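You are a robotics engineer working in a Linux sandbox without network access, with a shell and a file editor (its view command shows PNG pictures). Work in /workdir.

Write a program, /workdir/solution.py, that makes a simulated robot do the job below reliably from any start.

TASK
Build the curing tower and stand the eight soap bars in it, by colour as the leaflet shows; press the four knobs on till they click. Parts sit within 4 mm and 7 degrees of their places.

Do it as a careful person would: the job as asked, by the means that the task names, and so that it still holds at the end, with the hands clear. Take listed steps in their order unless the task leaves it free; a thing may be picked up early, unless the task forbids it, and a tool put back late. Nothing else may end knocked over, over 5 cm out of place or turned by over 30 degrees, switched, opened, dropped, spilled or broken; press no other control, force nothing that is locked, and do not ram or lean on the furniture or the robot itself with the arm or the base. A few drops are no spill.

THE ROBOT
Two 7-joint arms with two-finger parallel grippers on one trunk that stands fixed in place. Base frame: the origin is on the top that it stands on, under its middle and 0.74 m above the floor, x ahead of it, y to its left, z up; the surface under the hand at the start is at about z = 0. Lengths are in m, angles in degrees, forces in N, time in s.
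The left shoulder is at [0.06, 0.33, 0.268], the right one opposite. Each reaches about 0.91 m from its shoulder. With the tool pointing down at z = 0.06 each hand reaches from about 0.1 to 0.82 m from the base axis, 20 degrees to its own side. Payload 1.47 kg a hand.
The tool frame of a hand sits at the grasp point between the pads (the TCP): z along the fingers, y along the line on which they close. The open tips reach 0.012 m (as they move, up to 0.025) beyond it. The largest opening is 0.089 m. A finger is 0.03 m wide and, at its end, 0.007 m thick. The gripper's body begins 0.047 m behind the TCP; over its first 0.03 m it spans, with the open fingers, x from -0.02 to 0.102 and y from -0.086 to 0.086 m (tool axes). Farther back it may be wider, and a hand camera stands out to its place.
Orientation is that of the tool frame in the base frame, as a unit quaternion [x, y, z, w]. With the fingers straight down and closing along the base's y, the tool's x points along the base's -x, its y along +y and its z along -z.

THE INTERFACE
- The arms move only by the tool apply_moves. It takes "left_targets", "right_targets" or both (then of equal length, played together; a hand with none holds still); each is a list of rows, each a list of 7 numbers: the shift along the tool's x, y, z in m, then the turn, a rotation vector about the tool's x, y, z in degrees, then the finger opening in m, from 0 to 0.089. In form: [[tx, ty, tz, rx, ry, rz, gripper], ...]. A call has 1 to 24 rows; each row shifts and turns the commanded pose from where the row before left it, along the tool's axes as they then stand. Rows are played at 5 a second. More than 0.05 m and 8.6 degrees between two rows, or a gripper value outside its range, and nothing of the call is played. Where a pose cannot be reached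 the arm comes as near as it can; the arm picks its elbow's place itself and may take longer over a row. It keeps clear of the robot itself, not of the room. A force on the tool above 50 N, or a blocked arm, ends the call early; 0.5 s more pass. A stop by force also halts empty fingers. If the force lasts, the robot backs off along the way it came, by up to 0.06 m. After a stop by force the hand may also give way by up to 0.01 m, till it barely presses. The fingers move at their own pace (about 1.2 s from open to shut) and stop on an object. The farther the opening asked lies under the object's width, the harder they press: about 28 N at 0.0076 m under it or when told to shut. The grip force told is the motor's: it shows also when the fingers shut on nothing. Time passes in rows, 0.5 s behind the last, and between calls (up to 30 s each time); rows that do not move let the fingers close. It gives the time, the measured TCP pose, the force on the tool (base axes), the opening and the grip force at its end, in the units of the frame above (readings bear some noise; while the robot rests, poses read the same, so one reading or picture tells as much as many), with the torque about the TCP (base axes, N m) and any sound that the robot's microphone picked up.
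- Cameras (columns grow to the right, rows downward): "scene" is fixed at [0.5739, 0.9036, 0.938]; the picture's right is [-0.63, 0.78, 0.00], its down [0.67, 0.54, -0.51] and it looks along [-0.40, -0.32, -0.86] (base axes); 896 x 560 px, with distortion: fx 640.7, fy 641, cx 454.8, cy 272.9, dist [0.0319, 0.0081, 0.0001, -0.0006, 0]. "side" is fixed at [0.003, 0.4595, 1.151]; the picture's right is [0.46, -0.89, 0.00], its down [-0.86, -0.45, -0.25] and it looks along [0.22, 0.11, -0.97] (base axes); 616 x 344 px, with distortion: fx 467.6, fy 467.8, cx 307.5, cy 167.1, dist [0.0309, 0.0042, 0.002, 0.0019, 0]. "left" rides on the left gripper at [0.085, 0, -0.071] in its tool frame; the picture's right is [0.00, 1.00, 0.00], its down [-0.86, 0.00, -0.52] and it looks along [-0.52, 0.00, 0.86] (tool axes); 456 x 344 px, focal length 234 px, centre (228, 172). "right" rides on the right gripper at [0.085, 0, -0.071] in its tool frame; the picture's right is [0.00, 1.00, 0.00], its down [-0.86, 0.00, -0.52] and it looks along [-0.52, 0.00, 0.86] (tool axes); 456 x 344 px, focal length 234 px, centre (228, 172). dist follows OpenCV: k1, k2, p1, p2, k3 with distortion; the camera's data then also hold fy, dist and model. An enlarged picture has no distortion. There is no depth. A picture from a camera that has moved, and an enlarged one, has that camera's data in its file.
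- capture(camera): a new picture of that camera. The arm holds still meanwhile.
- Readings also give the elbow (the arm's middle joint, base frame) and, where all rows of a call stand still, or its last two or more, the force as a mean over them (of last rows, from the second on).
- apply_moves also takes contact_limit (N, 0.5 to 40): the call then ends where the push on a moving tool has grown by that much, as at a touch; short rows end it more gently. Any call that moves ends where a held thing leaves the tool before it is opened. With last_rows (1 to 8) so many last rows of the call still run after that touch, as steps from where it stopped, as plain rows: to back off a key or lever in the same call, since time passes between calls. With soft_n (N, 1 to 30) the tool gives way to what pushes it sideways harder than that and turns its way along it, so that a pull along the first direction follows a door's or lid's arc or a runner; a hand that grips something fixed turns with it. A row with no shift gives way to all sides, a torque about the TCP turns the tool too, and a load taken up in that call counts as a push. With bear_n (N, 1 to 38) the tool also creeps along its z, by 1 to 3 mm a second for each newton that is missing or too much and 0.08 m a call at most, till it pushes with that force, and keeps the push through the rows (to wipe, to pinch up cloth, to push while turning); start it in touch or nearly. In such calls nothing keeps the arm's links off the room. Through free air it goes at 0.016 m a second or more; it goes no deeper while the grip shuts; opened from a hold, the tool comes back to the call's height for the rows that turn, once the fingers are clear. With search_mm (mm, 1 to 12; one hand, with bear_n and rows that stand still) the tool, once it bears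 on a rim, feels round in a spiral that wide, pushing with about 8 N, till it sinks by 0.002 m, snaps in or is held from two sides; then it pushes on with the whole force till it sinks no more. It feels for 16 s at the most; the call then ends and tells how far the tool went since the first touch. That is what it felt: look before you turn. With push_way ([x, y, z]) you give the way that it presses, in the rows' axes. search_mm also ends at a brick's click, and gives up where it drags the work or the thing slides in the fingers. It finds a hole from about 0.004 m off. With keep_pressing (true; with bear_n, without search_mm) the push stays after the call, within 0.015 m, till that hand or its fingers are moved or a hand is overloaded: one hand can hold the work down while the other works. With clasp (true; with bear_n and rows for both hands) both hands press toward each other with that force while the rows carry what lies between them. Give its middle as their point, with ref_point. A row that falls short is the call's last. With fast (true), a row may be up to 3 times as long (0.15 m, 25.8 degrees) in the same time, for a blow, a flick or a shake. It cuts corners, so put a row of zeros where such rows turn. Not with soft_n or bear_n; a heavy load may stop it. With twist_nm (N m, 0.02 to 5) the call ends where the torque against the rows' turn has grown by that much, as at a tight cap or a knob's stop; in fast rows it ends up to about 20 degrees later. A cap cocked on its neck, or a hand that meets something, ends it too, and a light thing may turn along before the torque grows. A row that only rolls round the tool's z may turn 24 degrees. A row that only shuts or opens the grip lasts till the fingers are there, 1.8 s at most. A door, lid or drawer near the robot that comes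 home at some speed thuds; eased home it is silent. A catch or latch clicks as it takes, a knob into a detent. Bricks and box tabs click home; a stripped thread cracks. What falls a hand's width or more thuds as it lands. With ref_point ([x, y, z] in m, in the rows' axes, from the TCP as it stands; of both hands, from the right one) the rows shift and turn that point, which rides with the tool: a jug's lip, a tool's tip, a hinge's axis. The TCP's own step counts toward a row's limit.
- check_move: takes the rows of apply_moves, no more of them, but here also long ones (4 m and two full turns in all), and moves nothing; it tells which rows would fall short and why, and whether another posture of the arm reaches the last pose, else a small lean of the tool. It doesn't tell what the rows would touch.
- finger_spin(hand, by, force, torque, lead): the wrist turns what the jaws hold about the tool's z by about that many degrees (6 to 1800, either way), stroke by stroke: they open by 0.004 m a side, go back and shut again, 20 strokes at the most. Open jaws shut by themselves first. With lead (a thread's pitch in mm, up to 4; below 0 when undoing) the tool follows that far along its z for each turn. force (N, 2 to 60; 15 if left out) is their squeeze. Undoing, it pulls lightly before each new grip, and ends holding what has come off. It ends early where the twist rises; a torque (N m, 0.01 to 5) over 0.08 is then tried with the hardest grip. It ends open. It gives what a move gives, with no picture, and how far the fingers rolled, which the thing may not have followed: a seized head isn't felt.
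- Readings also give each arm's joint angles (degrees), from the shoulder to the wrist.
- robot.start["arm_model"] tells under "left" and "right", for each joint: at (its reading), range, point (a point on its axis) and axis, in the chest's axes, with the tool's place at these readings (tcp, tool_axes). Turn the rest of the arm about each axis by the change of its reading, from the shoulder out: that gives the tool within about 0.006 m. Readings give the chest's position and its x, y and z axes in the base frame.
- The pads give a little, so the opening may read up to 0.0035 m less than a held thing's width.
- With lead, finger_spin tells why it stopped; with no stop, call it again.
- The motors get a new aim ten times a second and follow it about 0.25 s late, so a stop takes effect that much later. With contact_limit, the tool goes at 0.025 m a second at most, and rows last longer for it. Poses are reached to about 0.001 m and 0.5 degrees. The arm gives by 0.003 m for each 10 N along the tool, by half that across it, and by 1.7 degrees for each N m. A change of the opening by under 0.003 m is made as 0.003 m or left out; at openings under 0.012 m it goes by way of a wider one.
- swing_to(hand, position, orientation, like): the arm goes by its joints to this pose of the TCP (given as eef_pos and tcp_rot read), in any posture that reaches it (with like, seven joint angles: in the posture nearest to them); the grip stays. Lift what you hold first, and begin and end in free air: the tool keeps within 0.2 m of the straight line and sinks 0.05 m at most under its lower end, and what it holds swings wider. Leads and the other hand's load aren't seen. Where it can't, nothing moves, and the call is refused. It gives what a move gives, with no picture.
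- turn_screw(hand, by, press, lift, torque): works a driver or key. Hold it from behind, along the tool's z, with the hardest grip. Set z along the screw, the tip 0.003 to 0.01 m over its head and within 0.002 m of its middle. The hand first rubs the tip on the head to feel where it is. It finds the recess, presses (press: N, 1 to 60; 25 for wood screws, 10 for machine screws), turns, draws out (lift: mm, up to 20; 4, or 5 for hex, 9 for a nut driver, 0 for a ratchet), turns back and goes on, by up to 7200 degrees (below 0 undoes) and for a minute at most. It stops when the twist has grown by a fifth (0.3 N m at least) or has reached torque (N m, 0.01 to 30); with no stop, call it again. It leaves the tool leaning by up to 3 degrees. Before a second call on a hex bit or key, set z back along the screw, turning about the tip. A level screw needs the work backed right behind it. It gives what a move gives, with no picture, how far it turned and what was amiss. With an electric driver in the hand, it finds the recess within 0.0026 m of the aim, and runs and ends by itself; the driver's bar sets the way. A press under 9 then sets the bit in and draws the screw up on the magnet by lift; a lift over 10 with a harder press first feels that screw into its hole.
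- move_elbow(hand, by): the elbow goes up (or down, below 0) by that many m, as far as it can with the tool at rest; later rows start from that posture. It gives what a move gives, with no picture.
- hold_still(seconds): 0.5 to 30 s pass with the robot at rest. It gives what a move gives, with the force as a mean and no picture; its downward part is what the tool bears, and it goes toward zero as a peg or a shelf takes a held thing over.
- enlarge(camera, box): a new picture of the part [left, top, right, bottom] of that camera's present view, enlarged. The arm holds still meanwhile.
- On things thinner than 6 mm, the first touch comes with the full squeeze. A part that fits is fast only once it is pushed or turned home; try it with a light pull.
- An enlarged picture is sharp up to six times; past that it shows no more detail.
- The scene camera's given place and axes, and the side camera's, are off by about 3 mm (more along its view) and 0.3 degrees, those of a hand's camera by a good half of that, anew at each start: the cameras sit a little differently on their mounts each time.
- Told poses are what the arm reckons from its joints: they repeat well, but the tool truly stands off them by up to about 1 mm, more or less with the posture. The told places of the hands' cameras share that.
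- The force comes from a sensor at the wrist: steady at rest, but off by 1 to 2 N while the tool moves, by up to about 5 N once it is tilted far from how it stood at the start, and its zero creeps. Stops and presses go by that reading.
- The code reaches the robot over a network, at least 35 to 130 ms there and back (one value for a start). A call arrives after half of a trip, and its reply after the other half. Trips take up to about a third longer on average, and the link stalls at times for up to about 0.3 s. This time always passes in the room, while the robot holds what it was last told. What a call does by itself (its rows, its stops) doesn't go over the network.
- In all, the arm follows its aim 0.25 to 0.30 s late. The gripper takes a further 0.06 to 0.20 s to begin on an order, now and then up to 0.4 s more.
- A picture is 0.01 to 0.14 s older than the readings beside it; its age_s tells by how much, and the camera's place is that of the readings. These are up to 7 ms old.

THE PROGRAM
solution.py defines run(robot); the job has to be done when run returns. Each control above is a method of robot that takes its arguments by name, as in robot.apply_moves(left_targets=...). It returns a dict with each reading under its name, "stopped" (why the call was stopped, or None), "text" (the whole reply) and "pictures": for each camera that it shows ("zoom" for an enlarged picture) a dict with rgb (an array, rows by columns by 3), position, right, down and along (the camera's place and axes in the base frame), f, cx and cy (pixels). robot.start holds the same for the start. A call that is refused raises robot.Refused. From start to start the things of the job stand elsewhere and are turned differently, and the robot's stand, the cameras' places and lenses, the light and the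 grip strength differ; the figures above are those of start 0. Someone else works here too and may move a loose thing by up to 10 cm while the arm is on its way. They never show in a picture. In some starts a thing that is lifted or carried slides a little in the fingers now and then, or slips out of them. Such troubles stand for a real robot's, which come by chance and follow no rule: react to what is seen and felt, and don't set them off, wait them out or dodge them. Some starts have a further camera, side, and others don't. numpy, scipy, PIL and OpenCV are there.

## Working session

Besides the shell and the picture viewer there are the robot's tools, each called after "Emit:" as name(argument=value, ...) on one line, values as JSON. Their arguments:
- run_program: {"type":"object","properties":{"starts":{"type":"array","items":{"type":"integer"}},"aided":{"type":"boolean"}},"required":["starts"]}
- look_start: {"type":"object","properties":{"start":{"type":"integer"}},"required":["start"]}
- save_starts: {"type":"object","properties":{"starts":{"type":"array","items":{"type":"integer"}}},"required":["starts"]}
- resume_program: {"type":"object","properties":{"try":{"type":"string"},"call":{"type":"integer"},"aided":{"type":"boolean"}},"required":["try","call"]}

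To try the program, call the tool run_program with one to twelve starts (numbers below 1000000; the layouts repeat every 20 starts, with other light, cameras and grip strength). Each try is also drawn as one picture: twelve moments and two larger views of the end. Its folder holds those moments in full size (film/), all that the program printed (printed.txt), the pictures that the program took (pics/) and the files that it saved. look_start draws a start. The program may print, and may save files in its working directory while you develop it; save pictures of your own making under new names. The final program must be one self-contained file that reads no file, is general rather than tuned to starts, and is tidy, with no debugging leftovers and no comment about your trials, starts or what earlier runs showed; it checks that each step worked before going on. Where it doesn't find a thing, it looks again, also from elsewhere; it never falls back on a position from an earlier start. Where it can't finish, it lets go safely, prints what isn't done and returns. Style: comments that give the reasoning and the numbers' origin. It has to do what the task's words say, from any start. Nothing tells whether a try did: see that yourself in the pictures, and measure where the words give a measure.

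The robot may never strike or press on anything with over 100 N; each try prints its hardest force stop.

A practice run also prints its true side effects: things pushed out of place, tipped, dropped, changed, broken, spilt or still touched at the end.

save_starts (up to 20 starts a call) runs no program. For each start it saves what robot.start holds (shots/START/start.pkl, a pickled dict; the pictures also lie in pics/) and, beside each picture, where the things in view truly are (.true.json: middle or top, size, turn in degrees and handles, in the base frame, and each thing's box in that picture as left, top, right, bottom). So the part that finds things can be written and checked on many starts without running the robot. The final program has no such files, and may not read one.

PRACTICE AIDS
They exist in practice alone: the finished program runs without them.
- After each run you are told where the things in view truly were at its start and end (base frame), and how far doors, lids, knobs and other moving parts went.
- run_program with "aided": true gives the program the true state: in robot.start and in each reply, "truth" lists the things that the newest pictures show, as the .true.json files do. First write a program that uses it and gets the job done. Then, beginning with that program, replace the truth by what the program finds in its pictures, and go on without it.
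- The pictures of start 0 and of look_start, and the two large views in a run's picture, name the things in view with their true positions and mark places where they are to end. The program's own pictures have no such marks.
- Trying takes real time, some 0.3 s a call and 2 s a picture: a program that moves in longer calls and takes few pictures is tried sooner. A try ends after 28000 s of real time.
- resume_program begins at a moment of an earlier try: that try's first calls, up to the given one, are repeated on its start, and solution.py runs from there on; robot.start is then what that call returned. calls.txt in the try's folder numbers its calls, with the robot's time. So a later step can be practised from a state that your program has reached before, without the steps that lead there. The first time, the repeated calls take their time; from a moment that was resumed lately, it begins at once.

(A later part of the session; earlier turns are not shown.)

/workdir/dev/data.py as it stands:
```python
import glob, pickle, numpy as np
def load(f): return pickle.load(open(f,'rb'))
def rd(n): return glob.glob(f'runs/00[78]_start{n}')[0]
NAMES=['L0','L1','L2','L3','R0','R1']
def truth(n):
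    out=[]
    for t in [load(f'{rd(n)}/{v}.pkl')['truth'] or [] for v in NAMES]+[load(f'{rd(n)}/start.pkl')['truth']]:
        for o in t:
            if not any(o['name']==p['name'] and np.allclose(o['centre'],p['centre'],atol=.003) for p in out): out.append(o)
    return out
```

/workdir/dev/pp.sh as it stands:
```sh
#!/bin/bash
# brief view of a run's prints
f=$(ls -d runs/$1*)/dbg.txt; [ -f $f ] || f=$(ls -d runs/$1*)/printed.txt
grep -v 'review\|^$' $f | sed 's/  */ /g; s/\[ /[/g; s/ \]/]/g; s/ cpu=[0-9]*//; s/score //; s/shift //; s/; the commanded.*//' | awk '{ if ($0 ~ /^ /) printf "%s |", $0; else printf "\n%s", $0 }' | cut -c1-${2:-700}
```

```bash
cd /workdir; cat src/g_plan.py src/h_arm.py
```

```text
# ---------------------------------------------------------------- planning
# Margins. check_move reports a clash from 30 mm off a column, 25 mm off the other arm and
# 18 mm off the arm's own links. The others cover the errors of the shapes and of the fits.
OFF_COLUMN, OFF_OTHER_ARM, OFF_SELF = 0.028, 0.022, 0.018
OFF_FINGERS, OFF_PALM, OFF_TRAVEL = 0.002, 0.008, 0.018
# The fingers stand off a part by this much before they take it, and after they let go.
TAKE_GAP, RELEASE_GAP = 0.006, 0.003
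RUNG = 0.03
GREATEST_TILT = 62
# Out of the way, high over each end of the table.
PARKED = {"left": np.array([-87.0, -15, 0, 113, 0, 82, 0]),
          "right": np.array([-45.0, -15, 0, 113, 0, 82, 0])}


@dataclass(eq=False)
class Grip:
    tool: np.ndarray  # in the part's frame
    width: float
    cost: float = 0.0


@dataclass
class Spot:
    """One way to have a held part at a place: its pose, and the arm's posture there."""
    pose: np.ndarray
    joints: np.ndarray


@dataclass
class Transfer:
    arm: "Arm"
    part: Thing
    grip: Grip
    take: Spot
    put: Spot


@lru_cache(None)
def grips_of(shape):
    """Ways to hold the shape. Best is a 22 mm deep bite, in line with its middle. A tilted
    hand gets at a low thing only with the pads' lower corner, hence the side steps."""
    found = {}
    for rank, (yaw, width, xs, zs) in enumerate(shape.holds):
        face = lattice(np.linspace(*xs, 15), [0], np.arange(zs[0], zs[1] + 0.1)) * MM
        tip, middle, height = fingertip(width * MM), face.mean(0), np.ptp(zs) * MM
        for pitch, up, side in itertools.product(np.arange(-180, 180, 7.5 if shape.round else 15),
                                                 (0, 0.3), span(0.008, 0.004 if shape.round else 0.008)):
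            line = shift(*middle + up * height * Z) @ turn(Y, pitch) @ shift(side, 0, -tip)
            across, _, along = carry(inv(line), face).T
            for depth in np.arange(-0.045, 0.02, 0.001):
                # The pads are 28 mm wide and reach from 1 to 38 mm behind the tips.
                touched = (abs(across) < 0.014) & (abs(along - depth - tip + 0.0195) < 0.0185)
                bite = np.ptp(along[touched]) if touched.mean() > 0.04 else 0
                if min(0.3 * height, 0.008) < bite < 0.025 and along[touched].max() > depth + tip - 0.004:
                    lever = abs(carry(inv(line), shape.centre)[0]) + abs(across[touched].mean())
                    cost = 0.4 * rank + 1.5 * abs(np.log(bite / 0.022)) + lever / 0.03
                    tool = turn(Z, yaw) @ line @ shift(z=depth)
                    key = rank, pitch, *(tool[:3, 3] / (0.004, 0.004, height / 14)).round()
                    if key not in found or cost < found[key].cost:
                        found[key] = Grip(tool, width * MM, cost)
    return list(found.values())


def tilt_cost(tools):
    tilt = angle(tools[..., :3, 2], -Z)
    return np.where(tilt < GREATEST_TILT, (tilt / 35) ** 2, np.inf)


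class Room:
    """Where one arm may be, given the table as it is known and the other arm's posture."""

    def __init__(self, arm, other_joints=None, care=1.0):
        """care is the share of the margins that is kept. The other arm is parked, if not given."""
        table, other = arm.table, arm.other
        self.arm, self.side, self.care, self.to_clutter = arm, arm.side, care, table.to_clutter
        self.solids = table.obstacles(arm.load)
        self.columns = Crowd([column.members[0] for column in table.fixtures[:2]])
        tool, balls = forward(other.side, PARKED[other.side] if other_joints is None else other_joints)
        # The other arm's balls differ little in size, so all are taken as the largest.
        self.other = KDTree(np.vstack([balls, carry(tool, hand_skin(89)[0] * (0.4, 0.4, 1))]))

    def distance(self, points):
        height = points[..., 2]
        cells = np.clip(cell_of(points), 0, np.subtract(self.to_clutter.shape[::-1], 1))
        to_clutter = sample(self.to_clutter, cells.reshape(-1, *cells.shape[-2:]))
        to_clutter = np.maximum(to_clutter.reshape(height.shape), height - CLUTTER_HEIGHT)
        return np.minimum(np.minimum(height, to_clutter), self.solids.distance(points, 0.07))

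    def hand_fits(self, tools, opening):
        """Whether the hand can come straight down to each of these poses."""
        coarse, fine = hand_skin(round(opening / MM))
        fits = np.ones(len(tools), bool)
        for lift in (0, 0.01, 0.025, 0.05):
            for solids, points, margin in ((self.columns, coarse, OFF_COLUMN),
                                           (self, coarse[coarse[:, 2] < -0.035], OFF_PALM),
                                           (self, fine, OFF_FINGERS)):
                if fits.any():
                    fits[fits] = solids.distance(carry(tools[fits], points) + lift * Z).min(1) > margin * self.care
        return fits

    def arm_fits(self, joints, opening):
        """Whether each posture keeps the links clear, and the hand off the robot."""
        tools, balls = forward(self.side, joints)
        hand, outer = hand_skin(round(opening / MM))[0], LINK_OF_BALL >= 2
        points = np.concatenate([balls[:, outer], carry(tools, hand)], 1)
        radii = np.r_[BALL_RADII[outer], np.zeros(len(hand))]
        to_other = self.other.query(points, distance_upper_bound=0.15)[0] - BALL_RADII.max()
        return np.min([
            self_clearance(tools, balls, hand) / OFF_SELF,
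            (self.columns.distance(points) - radii).min(1) / OFF_COLUMN,
            (to_other - radii).min(1) / OFF_OTHER_ARM,
            (self.distance(points[:, :outer.sum()]) - BALL_RADII[outer]).min(1) / OFF_TRAVEL], 0) > self.care

    def is_free(self, joints, slack=0.0):
        """Whether the arm may swing through all these postures, with what it holds. It keeps
        above the height of loose things everywhere, as they may have been moved."""
        points = hand_skin(round(self.arm.width / MM))[0]
        if self.arm.load:
            points = np.vstack([points, carry(inv(self.arm.grip.tool), self.arm.load.shape.skin)])
        points = carry(forward(self.side, joints)[0], points)
        room = min(self.distance(points).min(), points[..., 2].min() - CLUTTER_HEIGHT)
        return room > OFF_TRAVEL * self.care + slack and self.arm_fits(joints, self.arm.width).all()

    def ladder(self, joints, opening, rungs=7):
        """The postures that the arm passes as the tool rises, as far as they are clear."""
        tool, ladder = forward(self.side, joints)[0], [joints]
        for rung in range(1, rungs + 1):
            options = postures(self.side, shift(z=rung * RUNG) @ tool)
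            options = options[np.argsort(norm(options - ladder[-1], axis=1))[:6]]
            options = options[abs(options - ladder[-1]).max(1) < 25]
            options = options[self.arm_fits(options, opening)] if len(options) else options
            if not len(options):
                break
            ladder.append(options[0])
        return ladder

    def postures_for(self, tools, opening, most_strain=6):
        """Clear postures for any of these poses, the easiest first, each with its index."""
        pool = []
        for index, tool in enumerate(tools):
            joints = postures(self.side, tool)
            joints = joints[strain(joints) < most_strain]
            costs = (strain(joints) + tilt_cost(tool) / 2
                     + abs(joints - self.arm.joints).max(1, initial=0) / 400)
            order = np.argsort(costs)
            unlike = order[np.unique((joints[order] / 25).round(), axis=0, return_index=True)[1]]
            pool += [(costs[i], index, joints[i]) for i in unlike]
        pool = [entry[1:] for entry in sorted(pool, key=lambda entry: entry[0])]
        for first in range(0, len(pool), 40):
            batch = pool[first:first + 40]
            fits = self.arm_fits(np.array([joints for _, joints in batch]), opening)
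            yield from itertools.compress(batch, fits)

    def open_poses(self, poses, grip, gap):
        """Those poses of a part at which the hand has room, opened by the gap on each side."""
        poses = poses[np.isfinite(tilt_cost(poses @ grip.tool))]
        return poses[self.hand_fits(poses @ grip.tool, grip.width + 2 * gap)]

    def spot(self, poses, grip, gap, most_strain=6):
        """The easiest of the part's poses that the arm can reach and rise from."""
        tools, opening, refused = poses @ grip.tool, grip.width + 2 * gap, []
        for index, joints in itertools.islice(self.postures_for(tools, opening, most_strain), 20):
            if index not in refused and len(self.ladder(joints, opening, 4)) > 4:
                if self.arm.can_reach(tools[index], opening):
                    return Spot(poses[index], joints)
                refused.append(index)
        return None

    def route(self, goal):
        """Postures for a swing from over the present pose to over the goal, as low as it can
        be, and round about if need be."""
        ladders = [[rung for rung in self.ladder(end, self.arm.width) if self.is_free(rung[None])]
                   for end in (self.arm.joints, goal)]
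        if not all(ladders):
            return None
        for level in np.arange(0, 0.5, RUNG):
            ends = [next((rung for rung in ladder if forward(self.side, rung)[0][2, 3] > level),
                         ladder[-1]) for ladder in ladders]
            if self.line_is_free(*ends):
                return ends
        return self.detour(*ends)

    def line_is_free(self, start, end):
        return self.is_free(np.linspace(start, end, 2 + int(abs(end - start).max() / 2.5)))

    def detour(self, start, end):
        """Grows trees of free lines from both ends to random postures, until they meet."""
        trees = [[start]], [[end]]
        for spread in np.linspace(8, 60, 400):
            via = start + (end - start) * self.arm.random.uniform(0.1, 0.9)
            via = np.clip(via + self.arm.random.normal(0, spread, 7), LOWEST + 10, HIGHEST - 10)
            if not self.is_free(via[None], slack=0.01):
                continue
            reached = []
            for tree in trees:
                nearest = min(tree, key=lambda path: norm(path[-1] - via) + 40 * len(path))
                if self.line_is_free(nearest[-1], via):
                    tree.append(nearest + [via])
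                    reached.append(tree[-1])
            if len(reached) == 2:
                return reached[0] + reached[1][-2::-1]
        return None


def plan_transfer(arms, parts, goals):
    """The simplest way to bring one of the parts to one of the goal poses in one grip."""
    options = []
    for part in parts:
        starts = part.pose @ part.shape.spins
        for grip in grips_of(part.shape):
            cost = grip.cost + tilt_cost(starts @ grip.tool).min() + tilt_cost(goals @ grip.tool).min()
            cost += norm(part.centre - goals[0, :3, 3])
            # The left arm is nearer to the work. Awkward postures are a late resort.
            options += [(cost + rank + extra, arm, part, starts, grip, most_strain)
                        for rank, arm in enumerate(arms) if cost < np.inf
                        for extra, most_strain in ((0, 1.5), (1.2, 3.5), (3, 6))]
    rooms = {arm: Room(arm) for arm in arms}
    open_poses = {}
    for _, arm, part, starts, grip, most_strain in sorted(options, key=lambda option: option[0]):
        room = rooms[arm]
        if (part, grip) not in open_poses:
            puts = room.open_poses(goals, grip, RELEASE_GAP)
            open_poses[part, grip] = puts, room.open_poses(starts, grip, TAKE_GAP) if len(puts) else []
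        puts, takes = open_poses[part, grip]
        put = len(takes) and room.spot(puts, grip, RELEASE_GAP, most_strain)
        take = put and room.spot(takes, grip, TAKE_GAP, most_strain)
        if take:
            return Transfer(arm, part, grip, take, put)
    return None
# ---------------------------------------------------------------- moving
class Mishap(Exception):
    """Something went wrong that a new look and another try may put right."""


def camera_poses(target, distance, bearings, leans=(14,), above=0):
    """Tool poses from which the camera shows the target, some degrees above the picture's
    middle. A bearing is the way on the table that runs down the picture; the camera's axis
    leans that way from the vertical."""
    return [shift(*target) @ turn(Z, bearing + 90) @ turn(X, 180 - lean + above) @ shift(z=-distance)
            @ turn(X, -above) @ inv(CAMERA_MOUNT) for bearing in bearings for lean in leans]


class Arm:
    """One arm with its hand and camera."""

    def __init__(self, robot, side, table):
        self.robot, self.side, self.table, self.other = robot, side, table, None
        self.load = self.grip = self.grey = None
        self.mount, self.opening, self.sounds = CAMERA_MOUNT, OPEN, ""
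        self.random = np.random.default_rng(0)
        self.read(robot.start)
        self.aim = self.tool

    def read(self, reply):
        self.tool = shift(*reply[f"{self.side}_eef_pos"])
        self.tool[:3, :3] = Rotation.from_quat(reply[f"{self.side}_tcp_rot"]).as_matrix()
        self.joints = np.array(reply[f"{self.side}_joint angles"])
        self.width = reply[f"{self.side}_grip_width"]
        self.sounds += str(reply.get("heard") or "")
        if self.load:
            self.load.pose = self.tool @ inv(self.grip.tool)
            if self.width < self.grip.width - 0.005:
                self.table.lose(self.load)
                self.load, self.aim = None, self.tool
                raise Mishap("the part slipped out of the fingers")

    def rows_to(self, tool, opening, count):
        """Equal rows that lead in a straight line from the commanded pose to this one."""
        change = inv(self.aim) @ tool
        rotation = turn_of(change) / count
        return [[*map(float, change[:3, 3] / count @ turn(rotation, k)[:3, :3]),
                 *map(float, rotation), float(opening)] for k in range(count)]

    def can_reach(self, tool, opening):
        text = self.robot.check_move(**{f"{self.side}_targets": self.rows_to(tool, opening, 1)})["text"]
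        return "is in reach" in text or "another posture of the arm reaches" in text

    def play(self, tool, still=0, row=0.02, **options):
        """Goes in a straight line, then stands for some rows. Tells why it stopped, if it did."""
        change = inv(self.aim) @ tool
        count = int(max(norm(change[:3, 3]) / row, norm(turn_of(change)) / 6)) + 1
        rows = self.rows_to(tool, self.opening, count) + [[0] * 6 + [float(self.opening)]] * still
        reply = self.robot.apply_moves(**{f"{self.side}_targets": rows}, **options)
        self.aim = tool
        self.read(reply)
        if reply["stopped"] or "bear_n" in options:
            self.aim = self.tool
        return reply["stopped"]

    def move(self, tool):
        """A move through free air. After a push, the robot's commanded pose may differ from
        the one reckoned here, so a miss is put right once."""
        for _ in range(2):
            stopped = self.play(tool)
            if not stopped and norm((self.tool - tool)[:3, 3]) < 0.002:
                return
            print(f"  MISS {((self.tool - tool)[:3, 3] / MM).round(1)}") #DEBUG
            self.aim = self.tool
            if stopped:
                break
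        raise Mishap(f"the arm did not get there: {stopped}")

    def rise(self, height):
        self.move(shift(z=height) @ self.aim)

    def feel(self, tool):
        """Goes slowly, until a light touch. Gives the height left to go. The force reading
        wavers by 2 N on the move, hence 5 N."""
        self.play(tool, contact_limit=5)
        return self.tool[2, 3] - tool[2, 3]

    def press(self, force, rows, **options):
        self.play(self.aim, still=rows, bear_n=force, push_way=(-self.aim[2, :3]).tolist(), **options)

    def open(self, opening):
        self.opening = opening
        self.play(self.aim, still=1)

    def swing(self, joints):
        """Goes by the joints, in pieces so short that swing_to has no choice of way."""
        line = np.linspace(self.joints, joints, 20)
        length = norm(np.diff(forward(self.side, line)[0][:, :3, 3], axis=0), axis=1).sum()
        count = int(max(length / 0.3, abs(joints - self.joints).max() / 120)) + 1
        for posture in np.linspace(self.joints, joints, count + 1)[1:]:
            tool = forward(self.side, posture)[0]
            try:
                reply = self.robot.swing_to(
                    hand=self.side, position=tool[:3, 3].tolist(), like=posture.tolist(),
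                    orientation=Rotation.from_matrix(tool[:3, :3]).as_quat().tolist())
            except self.robot.Refused as refusal:
                raise Mishap(f"a swing was refused: {refusal}") from None
            self.aim = tool
            self.read(reply)
            if reply["stopped"]:
                self.aim = self.tool
                raise Mishap(f"a swing was stopped: {reply['stopped']}")

    def travel(self, goal):
        """Rises, and swings to somewhere over the pose of the goal posture."""
        route = (Room(self, self.other.joints).route(goal)
                 or Room(self, self.other.joints, care=0.4).route(goal))
        if not route:
            raise Mishap("there is no free way")
        height = forward(self.side, route[0])[0][2, 3] - self.tool[2, 3]
        if height > RUNG / 2:
            self.rise(height)
        for joints in route[1:]:
            self.swing(joints)

    def park(self):
        if abs(self.joints - PARKED[self.side]).max() > 20:
            self.travel(PARKED[self.side])

    def look_from(self, tools):
        """A view from the easiest of these poses, or None if none can be reached."""
        room = Room(self, self.other.joints)
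        for index, joints in room.postures_for(tools, self.width):
            if room.is_free(joints[None]):
                self.travel(joints)
                if self.tool[2, 3] > tools[index][2, 3] + RUNG / 2:
                    self.move(tools[index])
                return self.look()
        return None

    def look(self):
        # The readings must be those of the arm at rest. The camera's axes are told more
        # finely than the tool's.
        self.read(self.robot.hold_still(seconds=0.5))
        picture = self.robot.capture(camera=self.side)["pictures"][self.side]
        axes = np.transpose([picture[axis] for axis in ("right", "down", "along")])
        self.tool[:3, :3] = Rotation.from_matrix(axes @ CAMERA_MOUNT[:3, :3].T).as_matrix()
        if self.grey is None:
            self.gauge_camera(picture)
        view = View(picture, self.tool @ self.mount, self.grey)
        # The pads are left in where they are the background to a held part.
        view.blank(fingers(round(self.width / MM) + 12 * bool(self.load)), self.tool)
        for arm in (self, self.other):
            view.blank_balls(forward(arm.side, arm.joints)[1], BALL_RADII)
        return view

    def gauge_camera(self, picture):
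        """From a picture of the table and the open fingers: the table's colour in this
        camera, and how far the camera sits off its given place."""
        view = View(picture, self.tool @ CAMERA_MOUNT, (1, 1, 1))
        view.blank(fingers(89), self.tool)
        pixels = view.project(PLAN[::3, ::3][abs(PLAN[::3, ::3] - (0.2, 0.2, 0)).max(2) < 0.3])
        colours = sample(view.rgb, pixels)[sample(view.valid, pixels) > 0.99]
        self.grey = np.median(colours, 0)
        for tolerance in (0.2, 0.1, 0.1):
            ratios = np.log(colours / self.grey + 0.01)
            self.grey = np.median(colours[(np.ptp(ratios, axis=1) < tolerance)
                                          & (abs(ratios.mean(1)) < 0.5)], 0)
        matcher = Matcher(Thing(OPEN_FINGERS, "black"), [View(picture, CAMERA_MOUNT, self.grey)])
        seen_at = np.eye(4)
        for reach in (0.005, 0.001):
            seen_at = matcher.fit(seen_at, UPRIGHT, (5, 5, 5, 0.01, 0.01, 0.01), reach)
        self.mount = shift(*-seen_at[:3, 3]) @ CAMERA_MOUNT
```

```bash
cd /workdir; cat src/i_job.py
```

```text
# ---------------------------------------------------------------- the job
@dataclass(eq=False)
class Seat:
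    """A part's place in the base's frame, and how deep the part goes in."""
    name: str
    shape: Shape
    colour: str
    place: np.ndarray
    depth: float
    part: Thing = None
    done: bool = False


def seats_in_order():
    """The leaflet's steps. The heights are those at which each part comes to rest."""
    def bars(colours, height):
        return [Seat(f"{colour} bar", SOAP, colour, shift(u * MM, 0, height), 0.007)
                for colour, u in zip(colours, (-66, -24, 24, 66))]

    def corners(name, shape, colour, height, depth):
        return [Seat(name, shape, colour, shift(u * MM, v * MM, height), depth)
                for u, v in POST_PLACES]

    return [*bars(("purple", "green", "green", "purple"), 0.017),
            *corners("post", POST, "brown", 0.012, 0.022),
            Seat("shelf", SHELF, "wood", shift(z=0.104), 0.028),
            *corners("knob", KNOB, "white", 0.120, 0.012),
            *bars(("yellow", "pink", "pink", "yellow"), 0.113)]


# The first views: for each, the point in the middle and the way that runs down the picture.
SURVEY = {"right": [(0.12, 0.12, -150), (0.14, -0.08, -160)],
          "left": [(0.28, 0.42, -160), (0.28, 0.18, 155), (0.2, 0.64, -120), (0.03, 0.56, -75)]}
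SEARCH = lattice((0.0, 0.19, 0.38), np.arange(-0.15, 0.85, 0.16), [0.0])
# The least score with which a close picture shows a part.
SHOWN = 0.35
TRIES = 8
# The shut fingertips on a knob's top: flat, or else tilted, with their lower corner on it.
PRESSES = [Grip(shift(z=0.023) @ turn(Y, 180 + tilt) @ shift(0.013 * np.sign(tilt), 0, -fingertip(0)), 0)
           for tilt in (0, 10, -10, 20, -20, 30, -30)]


def look_lift(part, grip):
    """How far the hand rises from a grip until the tips are well over the part."""
    tips = carry(part.pose @ grip.tool, hand_skin(round(grip.width / MM))[1])[:, 2].min()
    return max(carry(part.pose, part.shape.corners)[:, 2].max() + 0.025, 0.07) - tips


class Job:
    def __init__(self, robot):
        self.table = Table()
        self.arms = left, right = [Arm(robot, side, self.table) for side in ("left", "right")]
        left.other, right.other = right, left
        self.seats, self.first_views, self.working = seats_in_order(), [], left

    # ------------------------------------------------------------ knowing where things are
    def known(self, shape, colour):
        return [part for part in self.table.parts if (part.shape, part.colour) == (shape, colour)]

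    def loose(self, parts):
        fixed = [seat.part for seat in self.seats] + [arm.load for arm in self.arms]
        return [part for part in parts if part.shape is not BASE and part not in fixed]

    def missing(self):
        """How many parts of each kind are unaccounted for. The shelf is looked for before the
        base, as it is told from the base by its handle."""
        kinds = Counter([(SHELF, "wood"), (BASE, "wood")]
                        + [(seat.shape, seat.colour) for seat in self.seats if seat.shape is not SHELF])
        return kinds - Counter((part.shape, part.colour) for part in self.table.parts)

    def take_stock(self, views, fallen):
        for (shape, colour), count in self.missing().items():
            rests = shape.rests if fallen else shape.rests[:1]
            if shape is POST:
                rests = [IN_RACK] + (rests if fallen else [])
            self.table.find(shape, colour, views, rests, count)
        self.table.find_rack()
        self.table.find_clutter(self.first_views)

    def survey(self):
        for arm in reversed(self.arms):
            arm.other.rise(max(0.36 - arm.other.tool[2, 3], 0)) if arm.side == "right" else None
            arm.rise(max(0.36 - arm.tool[2, 3], 0))
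            for x, y, bearing in SURVEY[arm.side]:
                view = arm.look_from(camera_poses((x, y, 0), 0.43, bearing + span(10, 10)))
                self.first_views += [view] if view else []
            if arm.side == "right":
                arm.park()
        self.table.find_leaflet(self.first_views)
        self.table.find_edge(self.first_views)
        self.take_stock(self.first_views, fallen=False)
        self.hunt(lambda: not self.missing(), len(SEARCH))

    def hunt(self, is_done, most_looks):
        """Looks about, from where something was last lost outwards, until it has what it needs."""
        near, views = np.clip(self.table.lost_at, SEARCH.min(0), SEARCH.max(0)), []
        for target in [near, *sorted(SEARCH, key=lambda point: norm(point - near))][:most_looks]:
            if is_done():
                break
            for arm in self.arms:
                arm.other.park()
                arm.open(OPEN)
                bearings = np.arange(0, 360, 30) + arm.random.uniform(0, 30)
                view = arm.look_from(camera_poses(target, 0.33, bearings, (8, 25)))
                if view:
                    views = views[-2:] + [view]
                    self.review(view, target, 0.2)
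                    self.take_stock(views, fallen=True)
                    break
        return is_done()

    def review(self, view, middle, radius):
        """Brings the loose parts near a point up to date, and forgets those that are gone."""
        for part in self.loose(self.table.parts):
            matcher = Matcher(part, [view], self.table.others(part))
            if norm((part.centre - middle)[:2]) < radius and matcher.share_in_view(part.pose) > 0.5:
                pose, score = matcher.locate([part.pose], UPRIGHT, RESTING, 0.008, 8)
                print(f"  review {part.colour} {norm((part.centre - middle)[:2]):.2f} share {matcher.share_in_view(part.pose):.2f} score {score:.2f} moved {((pose - part.pose)[:2, 3] / MM).round(1)}") #DEBUG
                if score > SHOWN:
                    part.pose = pose
                else:
                    self.table.lose(part)

    def sight_load(self, arm, view):
        """Measures how the part sits in the hand. It can only have slid down between the pads
        and turned about them; the less of that explains the picture, the better. Its colour
        is of no use here, as it lies in the hand's shade and shines on the pads."""
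        part, closing = arm.load, arm.tool[:3, 1]
        held = Thing(part.shape, "any", arm.tool @ inv(arm.grip.tool))
        down, pads = unit(closing * closing[2] - Z), carry(arm.tool, 0.012 * Z)
        axes = np.array([down, np.cross(closing, down), closing])
        matcher, found = Matcher(held, [view], self.table.others(part)), []
        for slide, swing in lattice(np.arange(0, 0.017, 0.004), span(24, 8)):
            guess = shift(*slide * down) @ about(pads, turn(closing, swing)) @ held.pose
            pose = matcher.fit(guess, axes, (3, 0.7, 0.2, 0.1, 0.1, 1 + abs(swing) / 4), 0.003)
            found.append((matcher.scores(pose)[0] - 3 * slide - 0.015 * abs(swing) ** 0.7, pose))
        score, pose = max(found, key=lambda entry: entry[0])
        print(f"  load score {score:.2f} shift {(axes @ (carry(pose, part.shape.centre) - held.centre) / MM).round(1)} turn {(axes @ turn_of(pose @ inv(held.pose)))[2].round(1)}") #DEBUG
        part.pose, arm.grip = pose, Grip(inv(pose) @ arm.tool, arm.grip.width)

    def sight_tower(self, view):
        """Measures the place of the base, with all that is seated on it."""
        base, = self.known(BASE, "wood")
        seated = [seat.part for seat in self.seats if seat.part]
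        pose, score = Matcher(base, [view], self.table.others(base), seated).follow(
            base.pose, UPRIGHT, (2, 2, 0.5, 0.05, 0.05, 0.7), ((0.008, 3), (0.12, 40)))
        print(f"  tower score {score:.2f} shift {((pose - base.pose)[:3, 3] / MM).round(1)} turn {turn_of(pose @ inv(base.pose))[2]:.2f}") #DEBUG
        if score < SHOWN:
            raise Mishap("the tower is not to be seen")
        motion = pose @ inv(base.pose)
        for part in [base] + seated:
            part.pose = motion @ part.pose

    def goals(self, seat):
        return self.known(BASE, "wood")[0].pose @ seat.place @ seat.shape.spins

    # ------------------------------------------------------------ handling
    def check_room(self, arm, tool, opening):
        if not Room(arm, care=0.3).hand_fits(tool[None], opening)[0]:
            raise Mishap("seen from close by, there is no room for the hand")

    def take(self, transfer):
        arm, part, grip = transfer.arm, transfer.part, transfer.grip
        print(f"  take {arm.side} at {part.centre.round(3)} width {grip.width} tool {(grip.tool[:3, 3] / MM).round()} tilt {angle((transfer.take.pose @ grip.tool)[:3, 2], -Z):.0f}") #DEBUG
        arm.other.park()
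        arm.open(grip.width + 2 * TAKE_GAP)
        arm.travel(transfer.take.joints)
        part.pose = transfer.take.pose
        above = shift(z=look_lift(part, grip))
        arm.move(above @ part.pose @ grip.tool)
        self.review(arm.look(), part.centre, 0.12)
        if part not in self.table.parts:
            self.table.mistaken.append(part.centre)
            raise Mishap("the part is not where it was seen")
        tool = part.pose @ grip.tool
        self.check_room(arm, tool, arm.opening)
        arm.move(above @ tool)
        if arm.feel(tool) > 0.003:
            raise Mishap("the fingers met something on the way down")
        arm.open(0)
        if abs(arm.width - grip.width) > 0.004:
            raise Mishap(f"the fingers shut to {arm.width / MM:.0f} mm")
        self.working, arm.load, arm.grip = arm, part, grip
        arm.move(above @ tool)

    def carry_over(self, arm, choices):
        """Carries the held part to over the first of these sets of poses that it can be put
        in. Gives the pose chosen, or None."""
        room = Room(arm, care=0.8)
        for poses in choices:
            spot = room.spot(room.open_poses(poses, arm.grip, RELEASE_GAP), arm.grip, RELEASE_GAP)
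            if spot:
                arm.travel(spot.joints)
                return spot.pose
        return None

    def let_go(self, arm):
        part, arm.load = arm.load, None
        arm.open(arm.grip.width + 2 * RELEASE_GAP)
        arm.rise(look_lift(part, arm.grip))

    def insert(self, arm, seat):
        """Puts the held part into its seat. Tells whether the grip allowed that."""
        pose = self.carry_over(arm, [self.goals(seat)])
        if pose is None:
            return False
        base, part = self.known(BASE, "wood")[0], arm.load
        place = inv(base.pose) @ pose
        # One look from on high, and one from just over the seat, in which the camera's errors
        # are alike for the part and the tower.
        for _ in range(2):
            view = arm.look()
            self.sight_load(arm, view)
            self.sight_tower(view)
            tool = base.pose @ place @ arm.grip.tool
            self.check_room(arm, tool, arm.grip.width + 2 * RELEASE_GAP)
            arm.move(shift(z=arm.tool[2, 3] - tool[2, 3]) @ tool)
            arm.move(shift(z=seat.depth + 0.014) @ tool)
        # A knob's catch holds it 3 mm high. Any part stands higher still on its seat's rim.
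        home = tool[2, 3] + 0.003 * (seat.shape is KNOB)
        arm.feel(shift(z=-0.008) @ tool)
        print(f"  touch at {((arm.tool - tool)[:3, 3] / MM).round(1)}") #DEBUG
        if arm.tool[2, 3] > home + 0.0015:
            arm.press(6, 2, search_mm=5)
            print(f"  SEARCH to {((arm.tool - tool)[:3, 3] / MM).round(1)}") #DEBUG
        if arm.tool[2, 3] > home + 0.003:
            arm.move(shift(z=seat.depth + 0.02) @ tool)
            raise Mishap("the part did not go in")
        seat.part, part.pose = part, base.pose @ place
        self.let_go(arm)
        return True

    def click_home(self, seat):
        """Presses with the shut fingertips, as a knob slides in the grip at about the 13 N
        that its catch takes."""
        if any("snap" in arm.sounds for arm in self.arms):
            return
        over = shift(z=0.008) @ seat.part.pose @ KNOB.spins
        for grip, arm in itertools.product(PRESSES, self.arms):
            room = Room(arm)
            spot = room.spot(room.open_poses(over, grip, 0), grip, 0)
            if spot:
                break
        else:
            raise Mishap("the fingertips cannot get at the knob")
        arm.other.park()
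        arm.open(0)
        arm.travel(spot.joints)
        tool = spot.pose @ grip.tool
        arm.move(tool)
        arm.feel(shift(z=-0.012) @ tool)
        print(f"  knob top at {((arm.tool - tool)[:3, 3] / MM + (0, 0, 8)).round(1)} tilt {angle(tool[:3, 2], -Z):.0f}") #DEBUG
        for force in (20, 28, 36):
            if "snap" not in arm.sounds:
                arm.press(force, 8)
                print(f"  pressed {force} {((arm.tool - tool)[:3, 3] / MM + (0, 0, 8)).round(1)}") #DEBUG
        arm.move(shift(z=0.03) @ tool)
        if "snap" not in arm.sounds:
            raise Mishap("the knob did not click")

    def check_seated(self, seat):
        """Looks whether the part sits within 3 mm and 5 degrees; else it counts as loose again."""
        part, arm = seat.part, self.working
        view = None
        if part.shape is SOAP:
            # A bar's lean shows only from its broad side.
            bearings = np.degrees(np.arctan2(*part.pose[1::-1, 0])) + lattice((0, 180), span(30, 15)).sum(1)
            view = arm.look_from(camera_poses(part.centre, 0.2, bearings, (30, 45), above=12))
        view = view or arm.look()
        self.sight_tower(view)
        pose, score = Matcher(part, [view], self.table.others(part)).follow(
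            part.pose, part.pose[:3, [1, 2, 0]].T, (2, 1.5, 1, 1, 1, 3), ((0.01, 30),))
        off = inv(part.pose) @ pose
        print(f"  seated score {score:.2f} off {((carry(off, part.shape.centre) - part.shape.centre) / MM).round(1)} {turn_of(off).round(1)}") #DEBUG
        if score < SHOWN:
            seat.part = None
            self.table.lose(part)
            raise Mishap("the part is not in its seat")
        if norm(carry(off, part.shape.centre) - part.shape.centre) > 0.003 or norm(turn_of(off)) > 5:
            seat.part, part.pose = None, pose
            raise Mishap("the part sits askew")

    def resting_poses(self, part, least_upright=-2.0):
        """Sets of poses in which the part could be set down on bare table, upright first."""
        for rest in part.shape.rests:
            if rest[2, 2] > least_upright:
                yaws = [0] if part.shape.round and rest[2, 2] > 0.9 else range(0, 360, 30)
                for place in self.table.free_places():
                    yield np.vstack([shift(*place) @ turn(Z, yaw) @ rest @ part.shape.spins for yaw in yaws])

    def set_down(self, arm, choices):
        pose = self.carry_over(arm, choices)
        if pose is None:
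            raise Mishap("there is no way to set the part down")
        part = arm.load
        self.sight_load(arm, arm.look())
        arm.move(shift(z=0.02) @ pose @ arm.grip.tool)
        arm.feel(shift(z=-0.005) @ pose @ arm.grip.tool)
        self.let_go(arm)
        part.pose = pose
        self.review(arm.look(), part.centre, 0.12)

    def move_aside(self, part):
        """Sets a part on bare table, upright, or at least more upright than it is."""
        for poses in self.resting_poses(part, min(part.pose[2, 2] + 0.5, 0.9)):
            transfer = plan_transfer(self.arms, [part], poses)
            if transfer:
                self.take(transfer)
                self.set_down(transfer.arm, [poses])
                return True
        return False

    # ------------------------------------------------------------ the steps
    def free_knobs(self):
        """Moves aside those knobs that the hand could not get at once the tower stands."""
        base, = self.known(BASE, "wood")
        seat = next(seat for seat in self.seats if seat.shape is KNOB)
        for knob in self.loose(self.known(KNOB, "white")):
            if crowd_of([base]).distance(knob.centre, 0.2) < 0.15 and knob in self.table.parts:
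                self.table.fixtures.append(Thing(TOWER, "wood", base.pose))
                in_reach = plan_transfer(self.arms, [knob], shift(z=0.1) @ self.goals(seat))
                self.table.fixtures.pop()
                if not in_reach:
                    self.move_aside(knob)

    def fill(self, seat):
        """One try at a seat, from whatever state the last one left."""
        arm = next((arm for arm in self.arms if arm.load), None)
        if arm is None:
            def at_hand():
                return self.known(BASE, "wood") and self.loose(self.known(seat.shape, seat.colour))
            if not self.hunt(at_hand, len(SEARCH) + 1):
                self.table.mistaken = []
                raise Mishap("the part is not to be found")
            transfer = plan_transfer(self.arms, at_hand(), self.goals(seat))
            if not transfer:
                if not any(self.move_aside(part) for part in at_hand()):
                    raise Mishap("the hand cannot get at the part")
                return
            self.take(transfer)
            arm = transfer.arm
        if (arm.load.shape, arm.load.colour) != (seat.shape, seat.colour) or not self.insert(arm, seat):
            self.set_down(arm, self.resting_poses(arm.load))

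    def work_on(self, seat):
        if not seat.part:
            self.fill(seat)
        if seat.part:
            (self.click_home if seat.shape is KNOB else self.check_seated)(seat)
            seat.done = True

    def recover(self):
        """Frees an empty hand, and looks for what has gone astray."""
        for arm in self.arms:
            if not arm.load and arm.opening < arm.width + MM < 0.08:
                arm.open(arm.width + 2 * RELEASE_GAP)
        if not any(arm.load for arm in self.arms):
            self.hunt(lambda: not self.missing(), 5)

    def attempt(self, name, step):
        try:
            step()
        except Mishap as mishap:
            print(f"{name}: {mishap}")
            with suppress(Mishap):
                self.recover()

    def build(self):
        self.attempt("survey", self.survey)
        for before, seat in zip([None] + self.seats, self.seats):
            if seat.shape in (POST, SHELF) and seat.shape is not before.shape:
                self.attempt("knob", self.free_knobs)
            print(f"== {seat.name} {seat.place[:2, 3]}") #DEBUG
            for arm in self.arms:
                arm.sounds = ""
            for _ in range(TRIES):
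                if not seat.done:
                    self.attempt(seat.name, lambda: self.work_on(seat))
            if not seat.done:
                return

    def finish(self):
        for arm in self.arms:
            if arm.load:
                with suppress(Mishap):
                    self.set_down(arm, self.resting_poses(arm.load))
            with suppress(Mishap):
                arm.park()
        not_done = [seat.name for seat in self.seats if not seat.done]
        print("Not done: " + ", ".join(not_done) if not_done else "The tower is complete.")


def run(robot):
    job = Job(robot)
    job.build()
    job.finish()
```

```bash
cd /workdir; cat dev/sv.py dev/t20.py dev/held.py dev/vz.py; ls runs | tr '\n' ' '; du -sh runs; df -h . | tail -1
```

```text
# usage: sv.py rundir out.png cols scale n n n ...
exec(open('dev/vz.py').read())
import pickle,glob
SH=dict(BASE=BASE,SHELF=SHELF,POST=POST,KNOB=KNOB,SOAP=SOAP,RACK=RACK,LEAFLET=LEAFLET,COLUMN=COLUMN,MAST=MAST)
def lv(r,n):
    f=glob.glob(f'runs/{r}*/**/v{n:03d}.pkl',recursive=True)[0]
    d=pickle.load(open(f,'rb')); v=View(d['pic'],d['tool']@d['mount'],d['grey']); v.valid=np.float32(d['valid']); v.raw=d['pic']['rgb']; v.tool=d['tool']; v.d=d
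    v.things=[Thing(SH[s],c,p) for s,c,p,l in d['parts']]
    v.load=next((t for t,e in zip(v.things,d['parts']) if e[3]),None)
    return v
if __name__=='__main__':
    r,out,cols,S=sys.argv[1],sys.argv[2],int(sys.argv[3]),int(sys.argv[4])
    ims=[]
    for n in sys.argv[5:]:
        v=lv(r,int(n)); im=draw(v,[t for t in v.things if t.shape not in (COLUMN,MAST)],S,v.things)
        cv2.putText(im,n,(5,20),0,.7,(0,0,255),2); ims.append(im)
    while len(ims)%cols: ims.append(ims[0]*0)
    cv2.imwrite(out,np.vstack([np.hstack(ims[i:i+cols]) for i in range(0,len(ims),cols)]))
import sys; ARG=sys.argv[1:]; sys.argv=['x']; __name__='x'
exec(open('dev/sv.py').read())
def remask(v):
    v.valid=np.pad(np.ones(np.subtract(v.light.shape,4),np.float32),2); v.blank(fingers(round(v.d['width']/MM)+12),v.tool)
for r in ARG:
  for f in sorted(glob.glob(f'runs/{r}*/v*.pkl')):
    n=int(f[-7:-4]); v=lv(r,n)
    if not v.load or not v.d['truth']: continue
    remask(v); L=v.load
    o=min(v.d['truth'],key=lambda o:norm(o['centre']-L.centre))
    y=v.tool[:3,1]; down=unit(y*y[2]-Z); axes=np.array([down,np.cross(y,down),y])
    line=f"{r} {n} {L.colour[:4]} true {(axes@(o['centre']-L.centre)/MM)[:2].round(1)} t{o['tilt']} prior t{angle(L.pose[:3,2],Z):.0f}"
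    for col in (L.colour,'any'):
        M=Matcher(Thing(L.shape,col,L.pose),[v],[t for t in v.things if t is not L])
        p=M.fit(L.pose,axes,(4,.7,.2,.1,.1,1),.003); q,s=M.locate([L.pose],axes,(5,5,.2,.1,.1,8),.012,35)
        for P,S in ((p,M.scores(p)[0]),(q,s)): line+=f" |{S:.2f} {(axes@(carry(P,L.shape.centre)-L.centre)/MM)[:2].round(1)} t{angle(P[:3,2],Z):.0f}"
    if n<56: print(line.replace('  ',' '))
import sys; N=sys.argv[1:]; sys.argv=['x']; __name__='x'
exec(open('dev/sv.py').read())
ims=[]
for n in N[1:]:
    v=lv(N[0],int(n)); im=draw(v,[v.load] if v.load else [],3,v.things,crop=(160,110,300,320)); cv2.putText(im,n,(5,20),0,.7,(0,0,255),2); ims.append(im)
while len(ims)%4: ims.append(ims[0]*0)
cv2.imwrite('/tmp/a.png',np.vstack([np.hstack(ims[i:i+4]) for i in range(0,len(ims),4)]))
import sys; sys.path.insert(0,'dev')
from data import *; from sol import *; from mont import mont
np.set_printoptions(precision=2,suppress=True,linewidth=200)
def campose(p):
    T=np.eye(4); T[:3,:3]=Rotation.from_matrix(np.c_[p['right'],p['down'],p['along']]).as_matrix(); T[:3,3]=p['position']; return T
def grey_of(p):
    v=View(p,campose(p),[1,1,1]); G=lattice(np.arange(-.05,.45,.01),np.arange(-.1,.55,.01),[0]); u=v.project(G).astype(int); ok=(u>=0).all(1)&(u<[456,210]).all(1)
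    px=v.rgb[u[ok,1],u[ok,0]]; g=np.median(px,0)
    for tol in(.2,.1,.1):
        r=np.log(px/g+.01); g=np.median(px[(np.ptp(r,axis=1)<tol)&(abs(r.mean(1))<.5)],0)
    return g
def mkview(p,grey,w=88.7,off=np.zeros(3),blank=True):
    C=campose(p); tool=C@inv(CAMERA_MOUNT); v=View(p,tool@shift(*off)@CAMERA_MOUNT,grey); v.tool=tool; v.raw=p['rgb']
    if blank: v.blank(fingers(round(w)),tool)
    return v
def draw(v,things,S=2,others=(),crop=None,gam=0.8):
    im=cv2.resize((255*(v.raw[:,:,::-1]/255.)**gam).astype(np.uint8),None,fx=S,fy=S,interpolation=cv2.INTER_CUBIC)
    cs,_=cv2.findContours(cv2.resize((v.valid==0).astype(np.uint8),None,fx=S,fy=S),cv2.RETR_LIST,cv2.CHAIN_APPROX_SIMPLE); cv2.drawContours(im,cs,-1,(255,128,0),1)
    for t in things:
        for vv,cc,P,o,px in Matcher(t,[v],[x for x in others if x is not t]).outlines(t.pose,200):
            for q in (v.project(P)+.5)*S-.5:
                if 0<=q[0]<im.shape[1]-1 and 0<=q[1]<im.shape[0]-1: im[int(round(q[1])),int(round(q[0]))]=(255,255,0); 
                if S<=2 and 0<=q[0]<im.shape[1]-2 and 0<=q[1]<im.shape[0]-2: im[int(round(q[1]))+1,int(round(q[0]))]=(255,255,0)
    if crop: im=im[crop[1]*S:crop[3]*S,crop[0]*S:crop[2]*S]
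    return im
def truth_things(T):
    out=[]
    for o in T:
        w=o['name'].split(); c=o['centre']; P=shift(c[0],c[1],o['foot_top_z'][0])@turn(Z,o['yaw'])
        out.append({'base':lambda:Thing(BASE,'wood',P),'shelf':lambda:Thing(SHELF,'wood',P),'post':lambda:Thing(POST,'brown',P),'knob':lambda:Thing(KNOB,'white',P),'bar':lambda:Thing(SOAP,w[0],P)}[w[-1]]())
    return out
OFFS=np.load('dev/offs.npy')
def survey(n,names=NAMES):
    g={s:grey_of(load(f'{rd(n)}/{s}1.pkl')) for s in 'LR'}
    return [mkview(load(f'{rd(n)}/{k}.pkl'),g[k[0]],88.7,CAMERA_MOUNT[:3,:3]@OFFS[(n-20)*2+'LR'.index(k[0])]*MM) for k in names]
def fixed(): return [Thing(COLUMN,'robot',shift(*s[:2])) for s in SHOULDERS.values()]+[Thing(MAST,'robot',np.eye(4))]
002_start0 003_start0 004_start0 005_start0 006_start0 007_start20 007_start21 007_start22 007_start23 007_start24 007_start25 007_start26 007_start27 007_start28 007_start29 008_start30 008_start31 008_start32 008_start33 008_start34 008_start35 008_start36 008_start37 008_start38 008_start39 009_start0 010_start0 011_start0 012_start0 013_start0 014_start0 015_start0 016_start0 017_start0 017_start21 017_start22 017_start23 813M	runs
/dev/vda        252G  2.4G   79G   3% /
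```

```bash
cd /workdir; cat dev/fake.py dev/t14.py dev/t15.py; dev/pp.sh 017_start21 400 | tail -30
```

```text
exec(open('dev/vz.py').read())
import time,pickle,os
def table_of(n):
    f=f'dev/tab{n}.pkl'; W=Table()
    if not os.path.exists(f):
        V=survey(n); W.find_leaflet(V); W.find_edge(V); T=truth_things(truth(n))
        W.parts=[t for t in T]
        K=[k for k in W.find(KNOB,'white',V,[np.eye(4)],6)]
        for k in K: W.parts.remove(k)
        W.parts+=[k for k in K if k.score>.62 and k.pose[0,3]<.47][:4-sum(t.shape is KNOB for t in T)]
        W.find_rack(); W.find_clutter(V)
        nm={BASE:'BASE',SHELF:'SHELF',POST:'POST',KNOB:'KNOB',SOAP:'SOAP'}
        pickle.dump((W.fixtures[3].pose,W.no_go[0].corners,W.top,W.to_clutter,[(nm[t.shape],t.colour,t.pose) for t in W.parts]),open(f,'wb'))
        W=Table()
    lp,_,W.top,W.to_clutter,P=pickle.load(open(f,'rb')); W.parts=[Thing(globals()[a],b,c) for a,b,c in P]
    W.fixtures.append(Thing(LEAFLET,'white',lp)); re=carry(lp,-.21*Y)[1]/MM
    W.find_rack(); W.no_go=[box((480,700),(-900,re),(0,200)),box((490,700),(-900,re-150),(0,275))]
    return W
class FakeArm:
    def __init__(s,side,table): s.side=side; s.table=table; s.load=s.grip=None; s.joints=PARKED[side].copy(); s.width=OPEN; s.random=np.random.default_rng(0); s.asked=0
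    def can_reach(s,*a): s.asked+=1; return True
def arms_of(W):
    A=[FakeArm('left',W),FakeArm('right',W)]; A[0].other,A[1].other=A[1],A[0]; return A
exec(open('dev/fake.py').read())
for n in map(int,sys.argv[1:]):
    W=table_of(n); A=arms_of(W); base=[t for t in W.parts if t.shape is BASE][0]; seated=[]; line=f'{n}:'; T0=time.time()
    for seat in seats_in_order():
        parts=[p for p in W.parts if p.shape is seat.shape and p.colour==seat.colour and p not in seated]
        if not parts: line+=f' {seat.name[:2]}-none'; continue
        t0=time.time(); goals=base.pose@seat.place@seat.shape.spins; tr=plan_transfer(A,parts,goals); dt=time.time()-t0
        note=''
        if tr is None: part=parts[0]; note=f'FAIL{[tuple(p.pose[:2,3].round(3).tolist()) for p in parts]}->{goals[0,:2,3].round(3).tolist()}'
        else:
            part=tr.part; a=tr.arm; a.other.joints=PARKED[a.other.side]; tl=angle((tr.put.pose@tr.grip.tool)[:3,2],-Z)
            note+=('R' if a.side=='right' else '')+(f't{tl:.0f}' if tl>1 else '')+('L' if tr.grip.width>.05 else '')
            st=max(strain(tr.take.joints),strain(tr.put.joints)); note+=f's{st:.1f}' if st>1.5 else ''
            t0=time.time()
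            for spot,w,ld in((tr.take,tr.grip.width+.012,None),(tr.put,tr.grip.width,part)):
                a.width=w; a.load=ld; a.grip=tr.grip; r=Room(a,a.other.joints).route(spot.joints)
                note+='!noroute' if r is None else f'v{len(r)-2}' if len(r)>2 else ''
                a.joints=spot.joints
            a.load=None; d2=time.time()-t0; note+=f'[r{d2:.0f}s]' if d2>3 else ''
        note+=f'[{dt:.0f}s]' if dt>3 else ''
        if note: line+=f' {seat.name[:2]}:{note}'
        part.pose=goals[0]; seated.append(part)
    print(line,f'| {time.time()-T0:.0f}s asked {A[0].asked+A[1].asked}',flush=True)
exec(open('dev/fake.py').read())
CASES=[(24,.106,.421),(25,.129,.215),(29,.136,.431),(32,.102,.223),(33,-.041,.064),(34,.446,.317),(34,.069,.424),(37,.081,.242),(38,.159,.299),(38,.064,.439)]
def build(W,k):
    base=[t for t in W.parts if t.shape is BASE][0]; seated=[]
    for seat in seats_in_order()[:k]:
        parts=[p for p in W.parts if p.shape is seat.shape and p.colour==seat.colour and p not in seated]
        parts[0].pose=base.pose@seat.place; seated.append(parts[0])
if __name__=='__main__':
  for n,x,y in CASES:
    for k in(0,9):
        W=table_of(n); A=arms_of(W); build(W,k); kn=min(W.parts,key=lambda p:norm(p.pose[:2,3]-(x,y))); line=f'{n} {x},{y} built{k} clutter {Room(A[0],PARKED["right"]).to_clutter[tuple(cell_of(kn.centre)[::-1].astype(int))]:.3f}'
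        for a in A:
            R=Room(a,PARKED[a.other.side]); st={}
            for g in grips_of(KNOB):
                t=round(float(angle(g.tool[:3,2],-Z)))
                if t>61 or t<14: continue
                e=st.setdefault(t,[0,0,9]); P=R.open_poses(kn.pose@KNOB.spins,g,TAKE_GAP); e[0]=max(e[0],len(P))
                if len(P) and e[2]>2:
                    for i,j in R.postures_for(P@g.tool,.034): e[1]=1; break
                    s=R.spot(P,g,TAKE_GAP)
                    if s: e[2]=min(e[2],round(float(strain(s.joints)),1))
            line+=f' {a.side[0]} '+' '.join(f'{t}:{e[0]}/{e[2] if e[2]<9 else "-"}' for t,e in sorted(st.items()))
        print(line,flush=True)
found purple [0.321 0.558 0.024] up 1.0 0.84
found purple [0.003 0.429 0.024] up 1.0 0.66
found green [0.364 0.49 0.024] up 1.0 0.95
found green [0.061 0.517 0.024] up 1.0 0.90
found brown [0.223 0.01 0.066] up 1.0 0.78
found brown [0.216 0.062 0.066] up 1.0 0.73
found brown [0.209 0.114 0.066] up 1.0 0.67
found brown [0.23 -0.041 0.066] up 1.0 0.61
found white [0.417 0.117 0.011] up 1.0 0.82
found white [0.295 -0.049 0.012] up 1.0 0.80
found white [0.4 0.025 0.011] up 1.0 0.75
found white [0.085 0.103 0.012] up 1.0 0.71
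found yellow [0.198 0.49 0.024] up 1.0 0.88
found yellow [0.278 0.461 0.024] up 1.0 0.83
found pink [0.372 0.637 0.024] up 1.0 0.96
found pink [0.17 0.549 0.024] up 1.0 0.94
== purple bar [-0.066 0.] take left at [0.321 0.558 0.024] width 0.022 tool [0. 7. 51.] tilt 15 | [v7 t=63] | [v8 t=76] TRUE [0.8 0.4 0.2] tilt 0 | load 0.98 [0.7 -0.4 -0.1] turn -0.0 | tower 0.80 [1.1 -0.4 -0.1] turn 0.08 | [v9 t=80] TRUE [-0. 0.3 0.4] tilt 0 | load 0.96 [0.1 -0.1 0.] turn 0.3 | tower 0.97 [0.2 0. -0.1] turn -0.25 | touch at [-0.1 0.2 0.] | [v10 t=91] | tower 0.82 [-0. 0.5 0.1] t
== green bar [-0.024 0.] take left at [0.364 0.49 0.024] width 0.022 tool [0. 7. 51.] tilt 15 | [v11 t=98] | [v12 t=111] TRUE [0.6 0.3 0.1] tilt 0 | load 0.95 [0.5 -0.2 -0.1] turn 0.0 | tower 0.87 [-0.1 -0.6 -0.1] turn 0.46 | [v13 t=115] TRUE [-0.5 1. -0.3] tilt 0 | load 0.95 [0.3 -0.1 0.] turn 0.2 | tower 0.88 [-0.2 0. -0.] turn -0.08 | touch at [0.1 -0.1 -0.4] | [v14 t=127] | tower 0.79 [0.4 0.2
== green bar [0.024 0.] take left at [0.061 0.517 0.024] width 0.022 tool [0. 7. 51.] tilt 15 | [v15 t=136] | [v16 t=146] TRUE [0.4 0.5 0.4] tilt 0 | load 0.98 [0.7 -0.6 -0.1] turn -0.1 | tower 0.92 [-0.4 -0.2 -0.5] turn 0.21 | [v17 t=150] TRUE [-1. 0.8 -0.4] tilt 0 | load 0.97 [0.2 -0.1 -0.] turn 0.4 | tower 0.92 [0.1 0.1 -0.3] turn -0.04 | touch at [-0.5 0.1 -0.7] | [v18 t=161] | tower 0.75 [-1.
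green bar: the part is not in its seat [v19 t=167] |
found wood [0.354 0.26 0.008] up 1.0 0.95 [v20 t=179] | [v21 t=188] | [v22 t=198] | [v23 t=209] | [v24 t=220] | [v25 t=229] | [v26 t=239] | [v27 t=250] | [v28 t=260] | [v29 t=271] | [v30 t=282] | [v31 t=298] | [v32 t=308] | [v33 t=325] | [v34 t=347] | [v35 t=360] | [v36 t=370] | [v37 t=392] | [v38 t=404] | [v39 t=417] | [v40 t=438] | [v41 t=448] | [v42 t=457] |
green bar: a swing was refused: it found no way there; nothing moved
green bar: a swing was refused: it found no way there; nothing moved [v43 t=514] |
found green [0.159 0.321 0.024] up -1.0 0.45 take left at [0.159 0.321 0.024] width 0.022 tool [0. 18. -8.] tilt 30 | [v44 t=528] |
green bar: the part is not where it was seen [v45 t=534] | [v46 t=543] | [v47 t=552] | [v48 t=572] | [v49 t=581] | [v50 t=590] | [v51 t=599] | [v52 t=618] | [v53 t=631] | [v54 t=642] | [v55 t=655] | [v56 t=670] | [v57 t=688] | [v58 t=707] | [v59 t=724] | [v60 t=742] | [v61 t=759] | [v62 t=784] | [v63 t=805] | [v64 t=825] | [v65 t=846] | stopped swing_to stopped (left hand): the force on the tool p
green bar: a swing was stopped: stopped (left hand): the force on the tool passed its limit at 50 N (the readings are from after the stop) [v66 t=871] | [v67 t=880] | [v68 t=889] | [v69 t=908] | [v70 t=918] | [v71 t=927] | [v72 t=937] | [v73 t=957] | [v74 t=971] | [v75 t=981] | [v76 t=994] | [v77 t=1012] | [v78 t=1026] | [v79 t=1040] | [v80 t=1056] | [v81 t=1073] | [v82 t=1089] | [v83 t=1108] | [v
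green bar: a swing was refused: it found no way there; nothing moved [v87 t=1195] | [v88 t=1204] | [v89 t=1214] | [v90 t=1234] | [v91 t=1244] | [v92 t=1253] | [v93 t=1263] | [v94 t=1281] | [v95 t=1295] | [v96 t=1307] | [v97 t=1320] | [v98 t=1338] | [v99 t=1352] | [v100 t=1367] | [v101 t=1383] | [v102 t=1401] | [v103 t=1418] | [v104 t=1436] | [v105 t=1453] | [v106 t=1472] | [v107 t=1492] | [v108 t=
green bar: there is no free way [v109 t=1575] | [v110 t=1583] | [v111 t=1593] | [v112 t=1614] | [v113 t=1626] | [v114 t=1638] | [v115 t=1652] | [v116 t=1666] | [v117 t=1682] | [v118 t=1696] | [v119 t=1713] | [v120 t=1730] | [v121 t=1746] | [v122 t=1764] | [v123 t=1779] | [v124 t=1798] | [v125 t=1817] |
green bar: a swing was refused: it found no way there; nothing moved [v126 t=1850] | [v127 t=1859] | [v128 t=1869] | [v129 t=1889] |
Not done: green bar, purple bar, post, post, post, post, shelf, knob, knob, knob, knob, yellow bar, pink bar, pink bar, yellow bar
```

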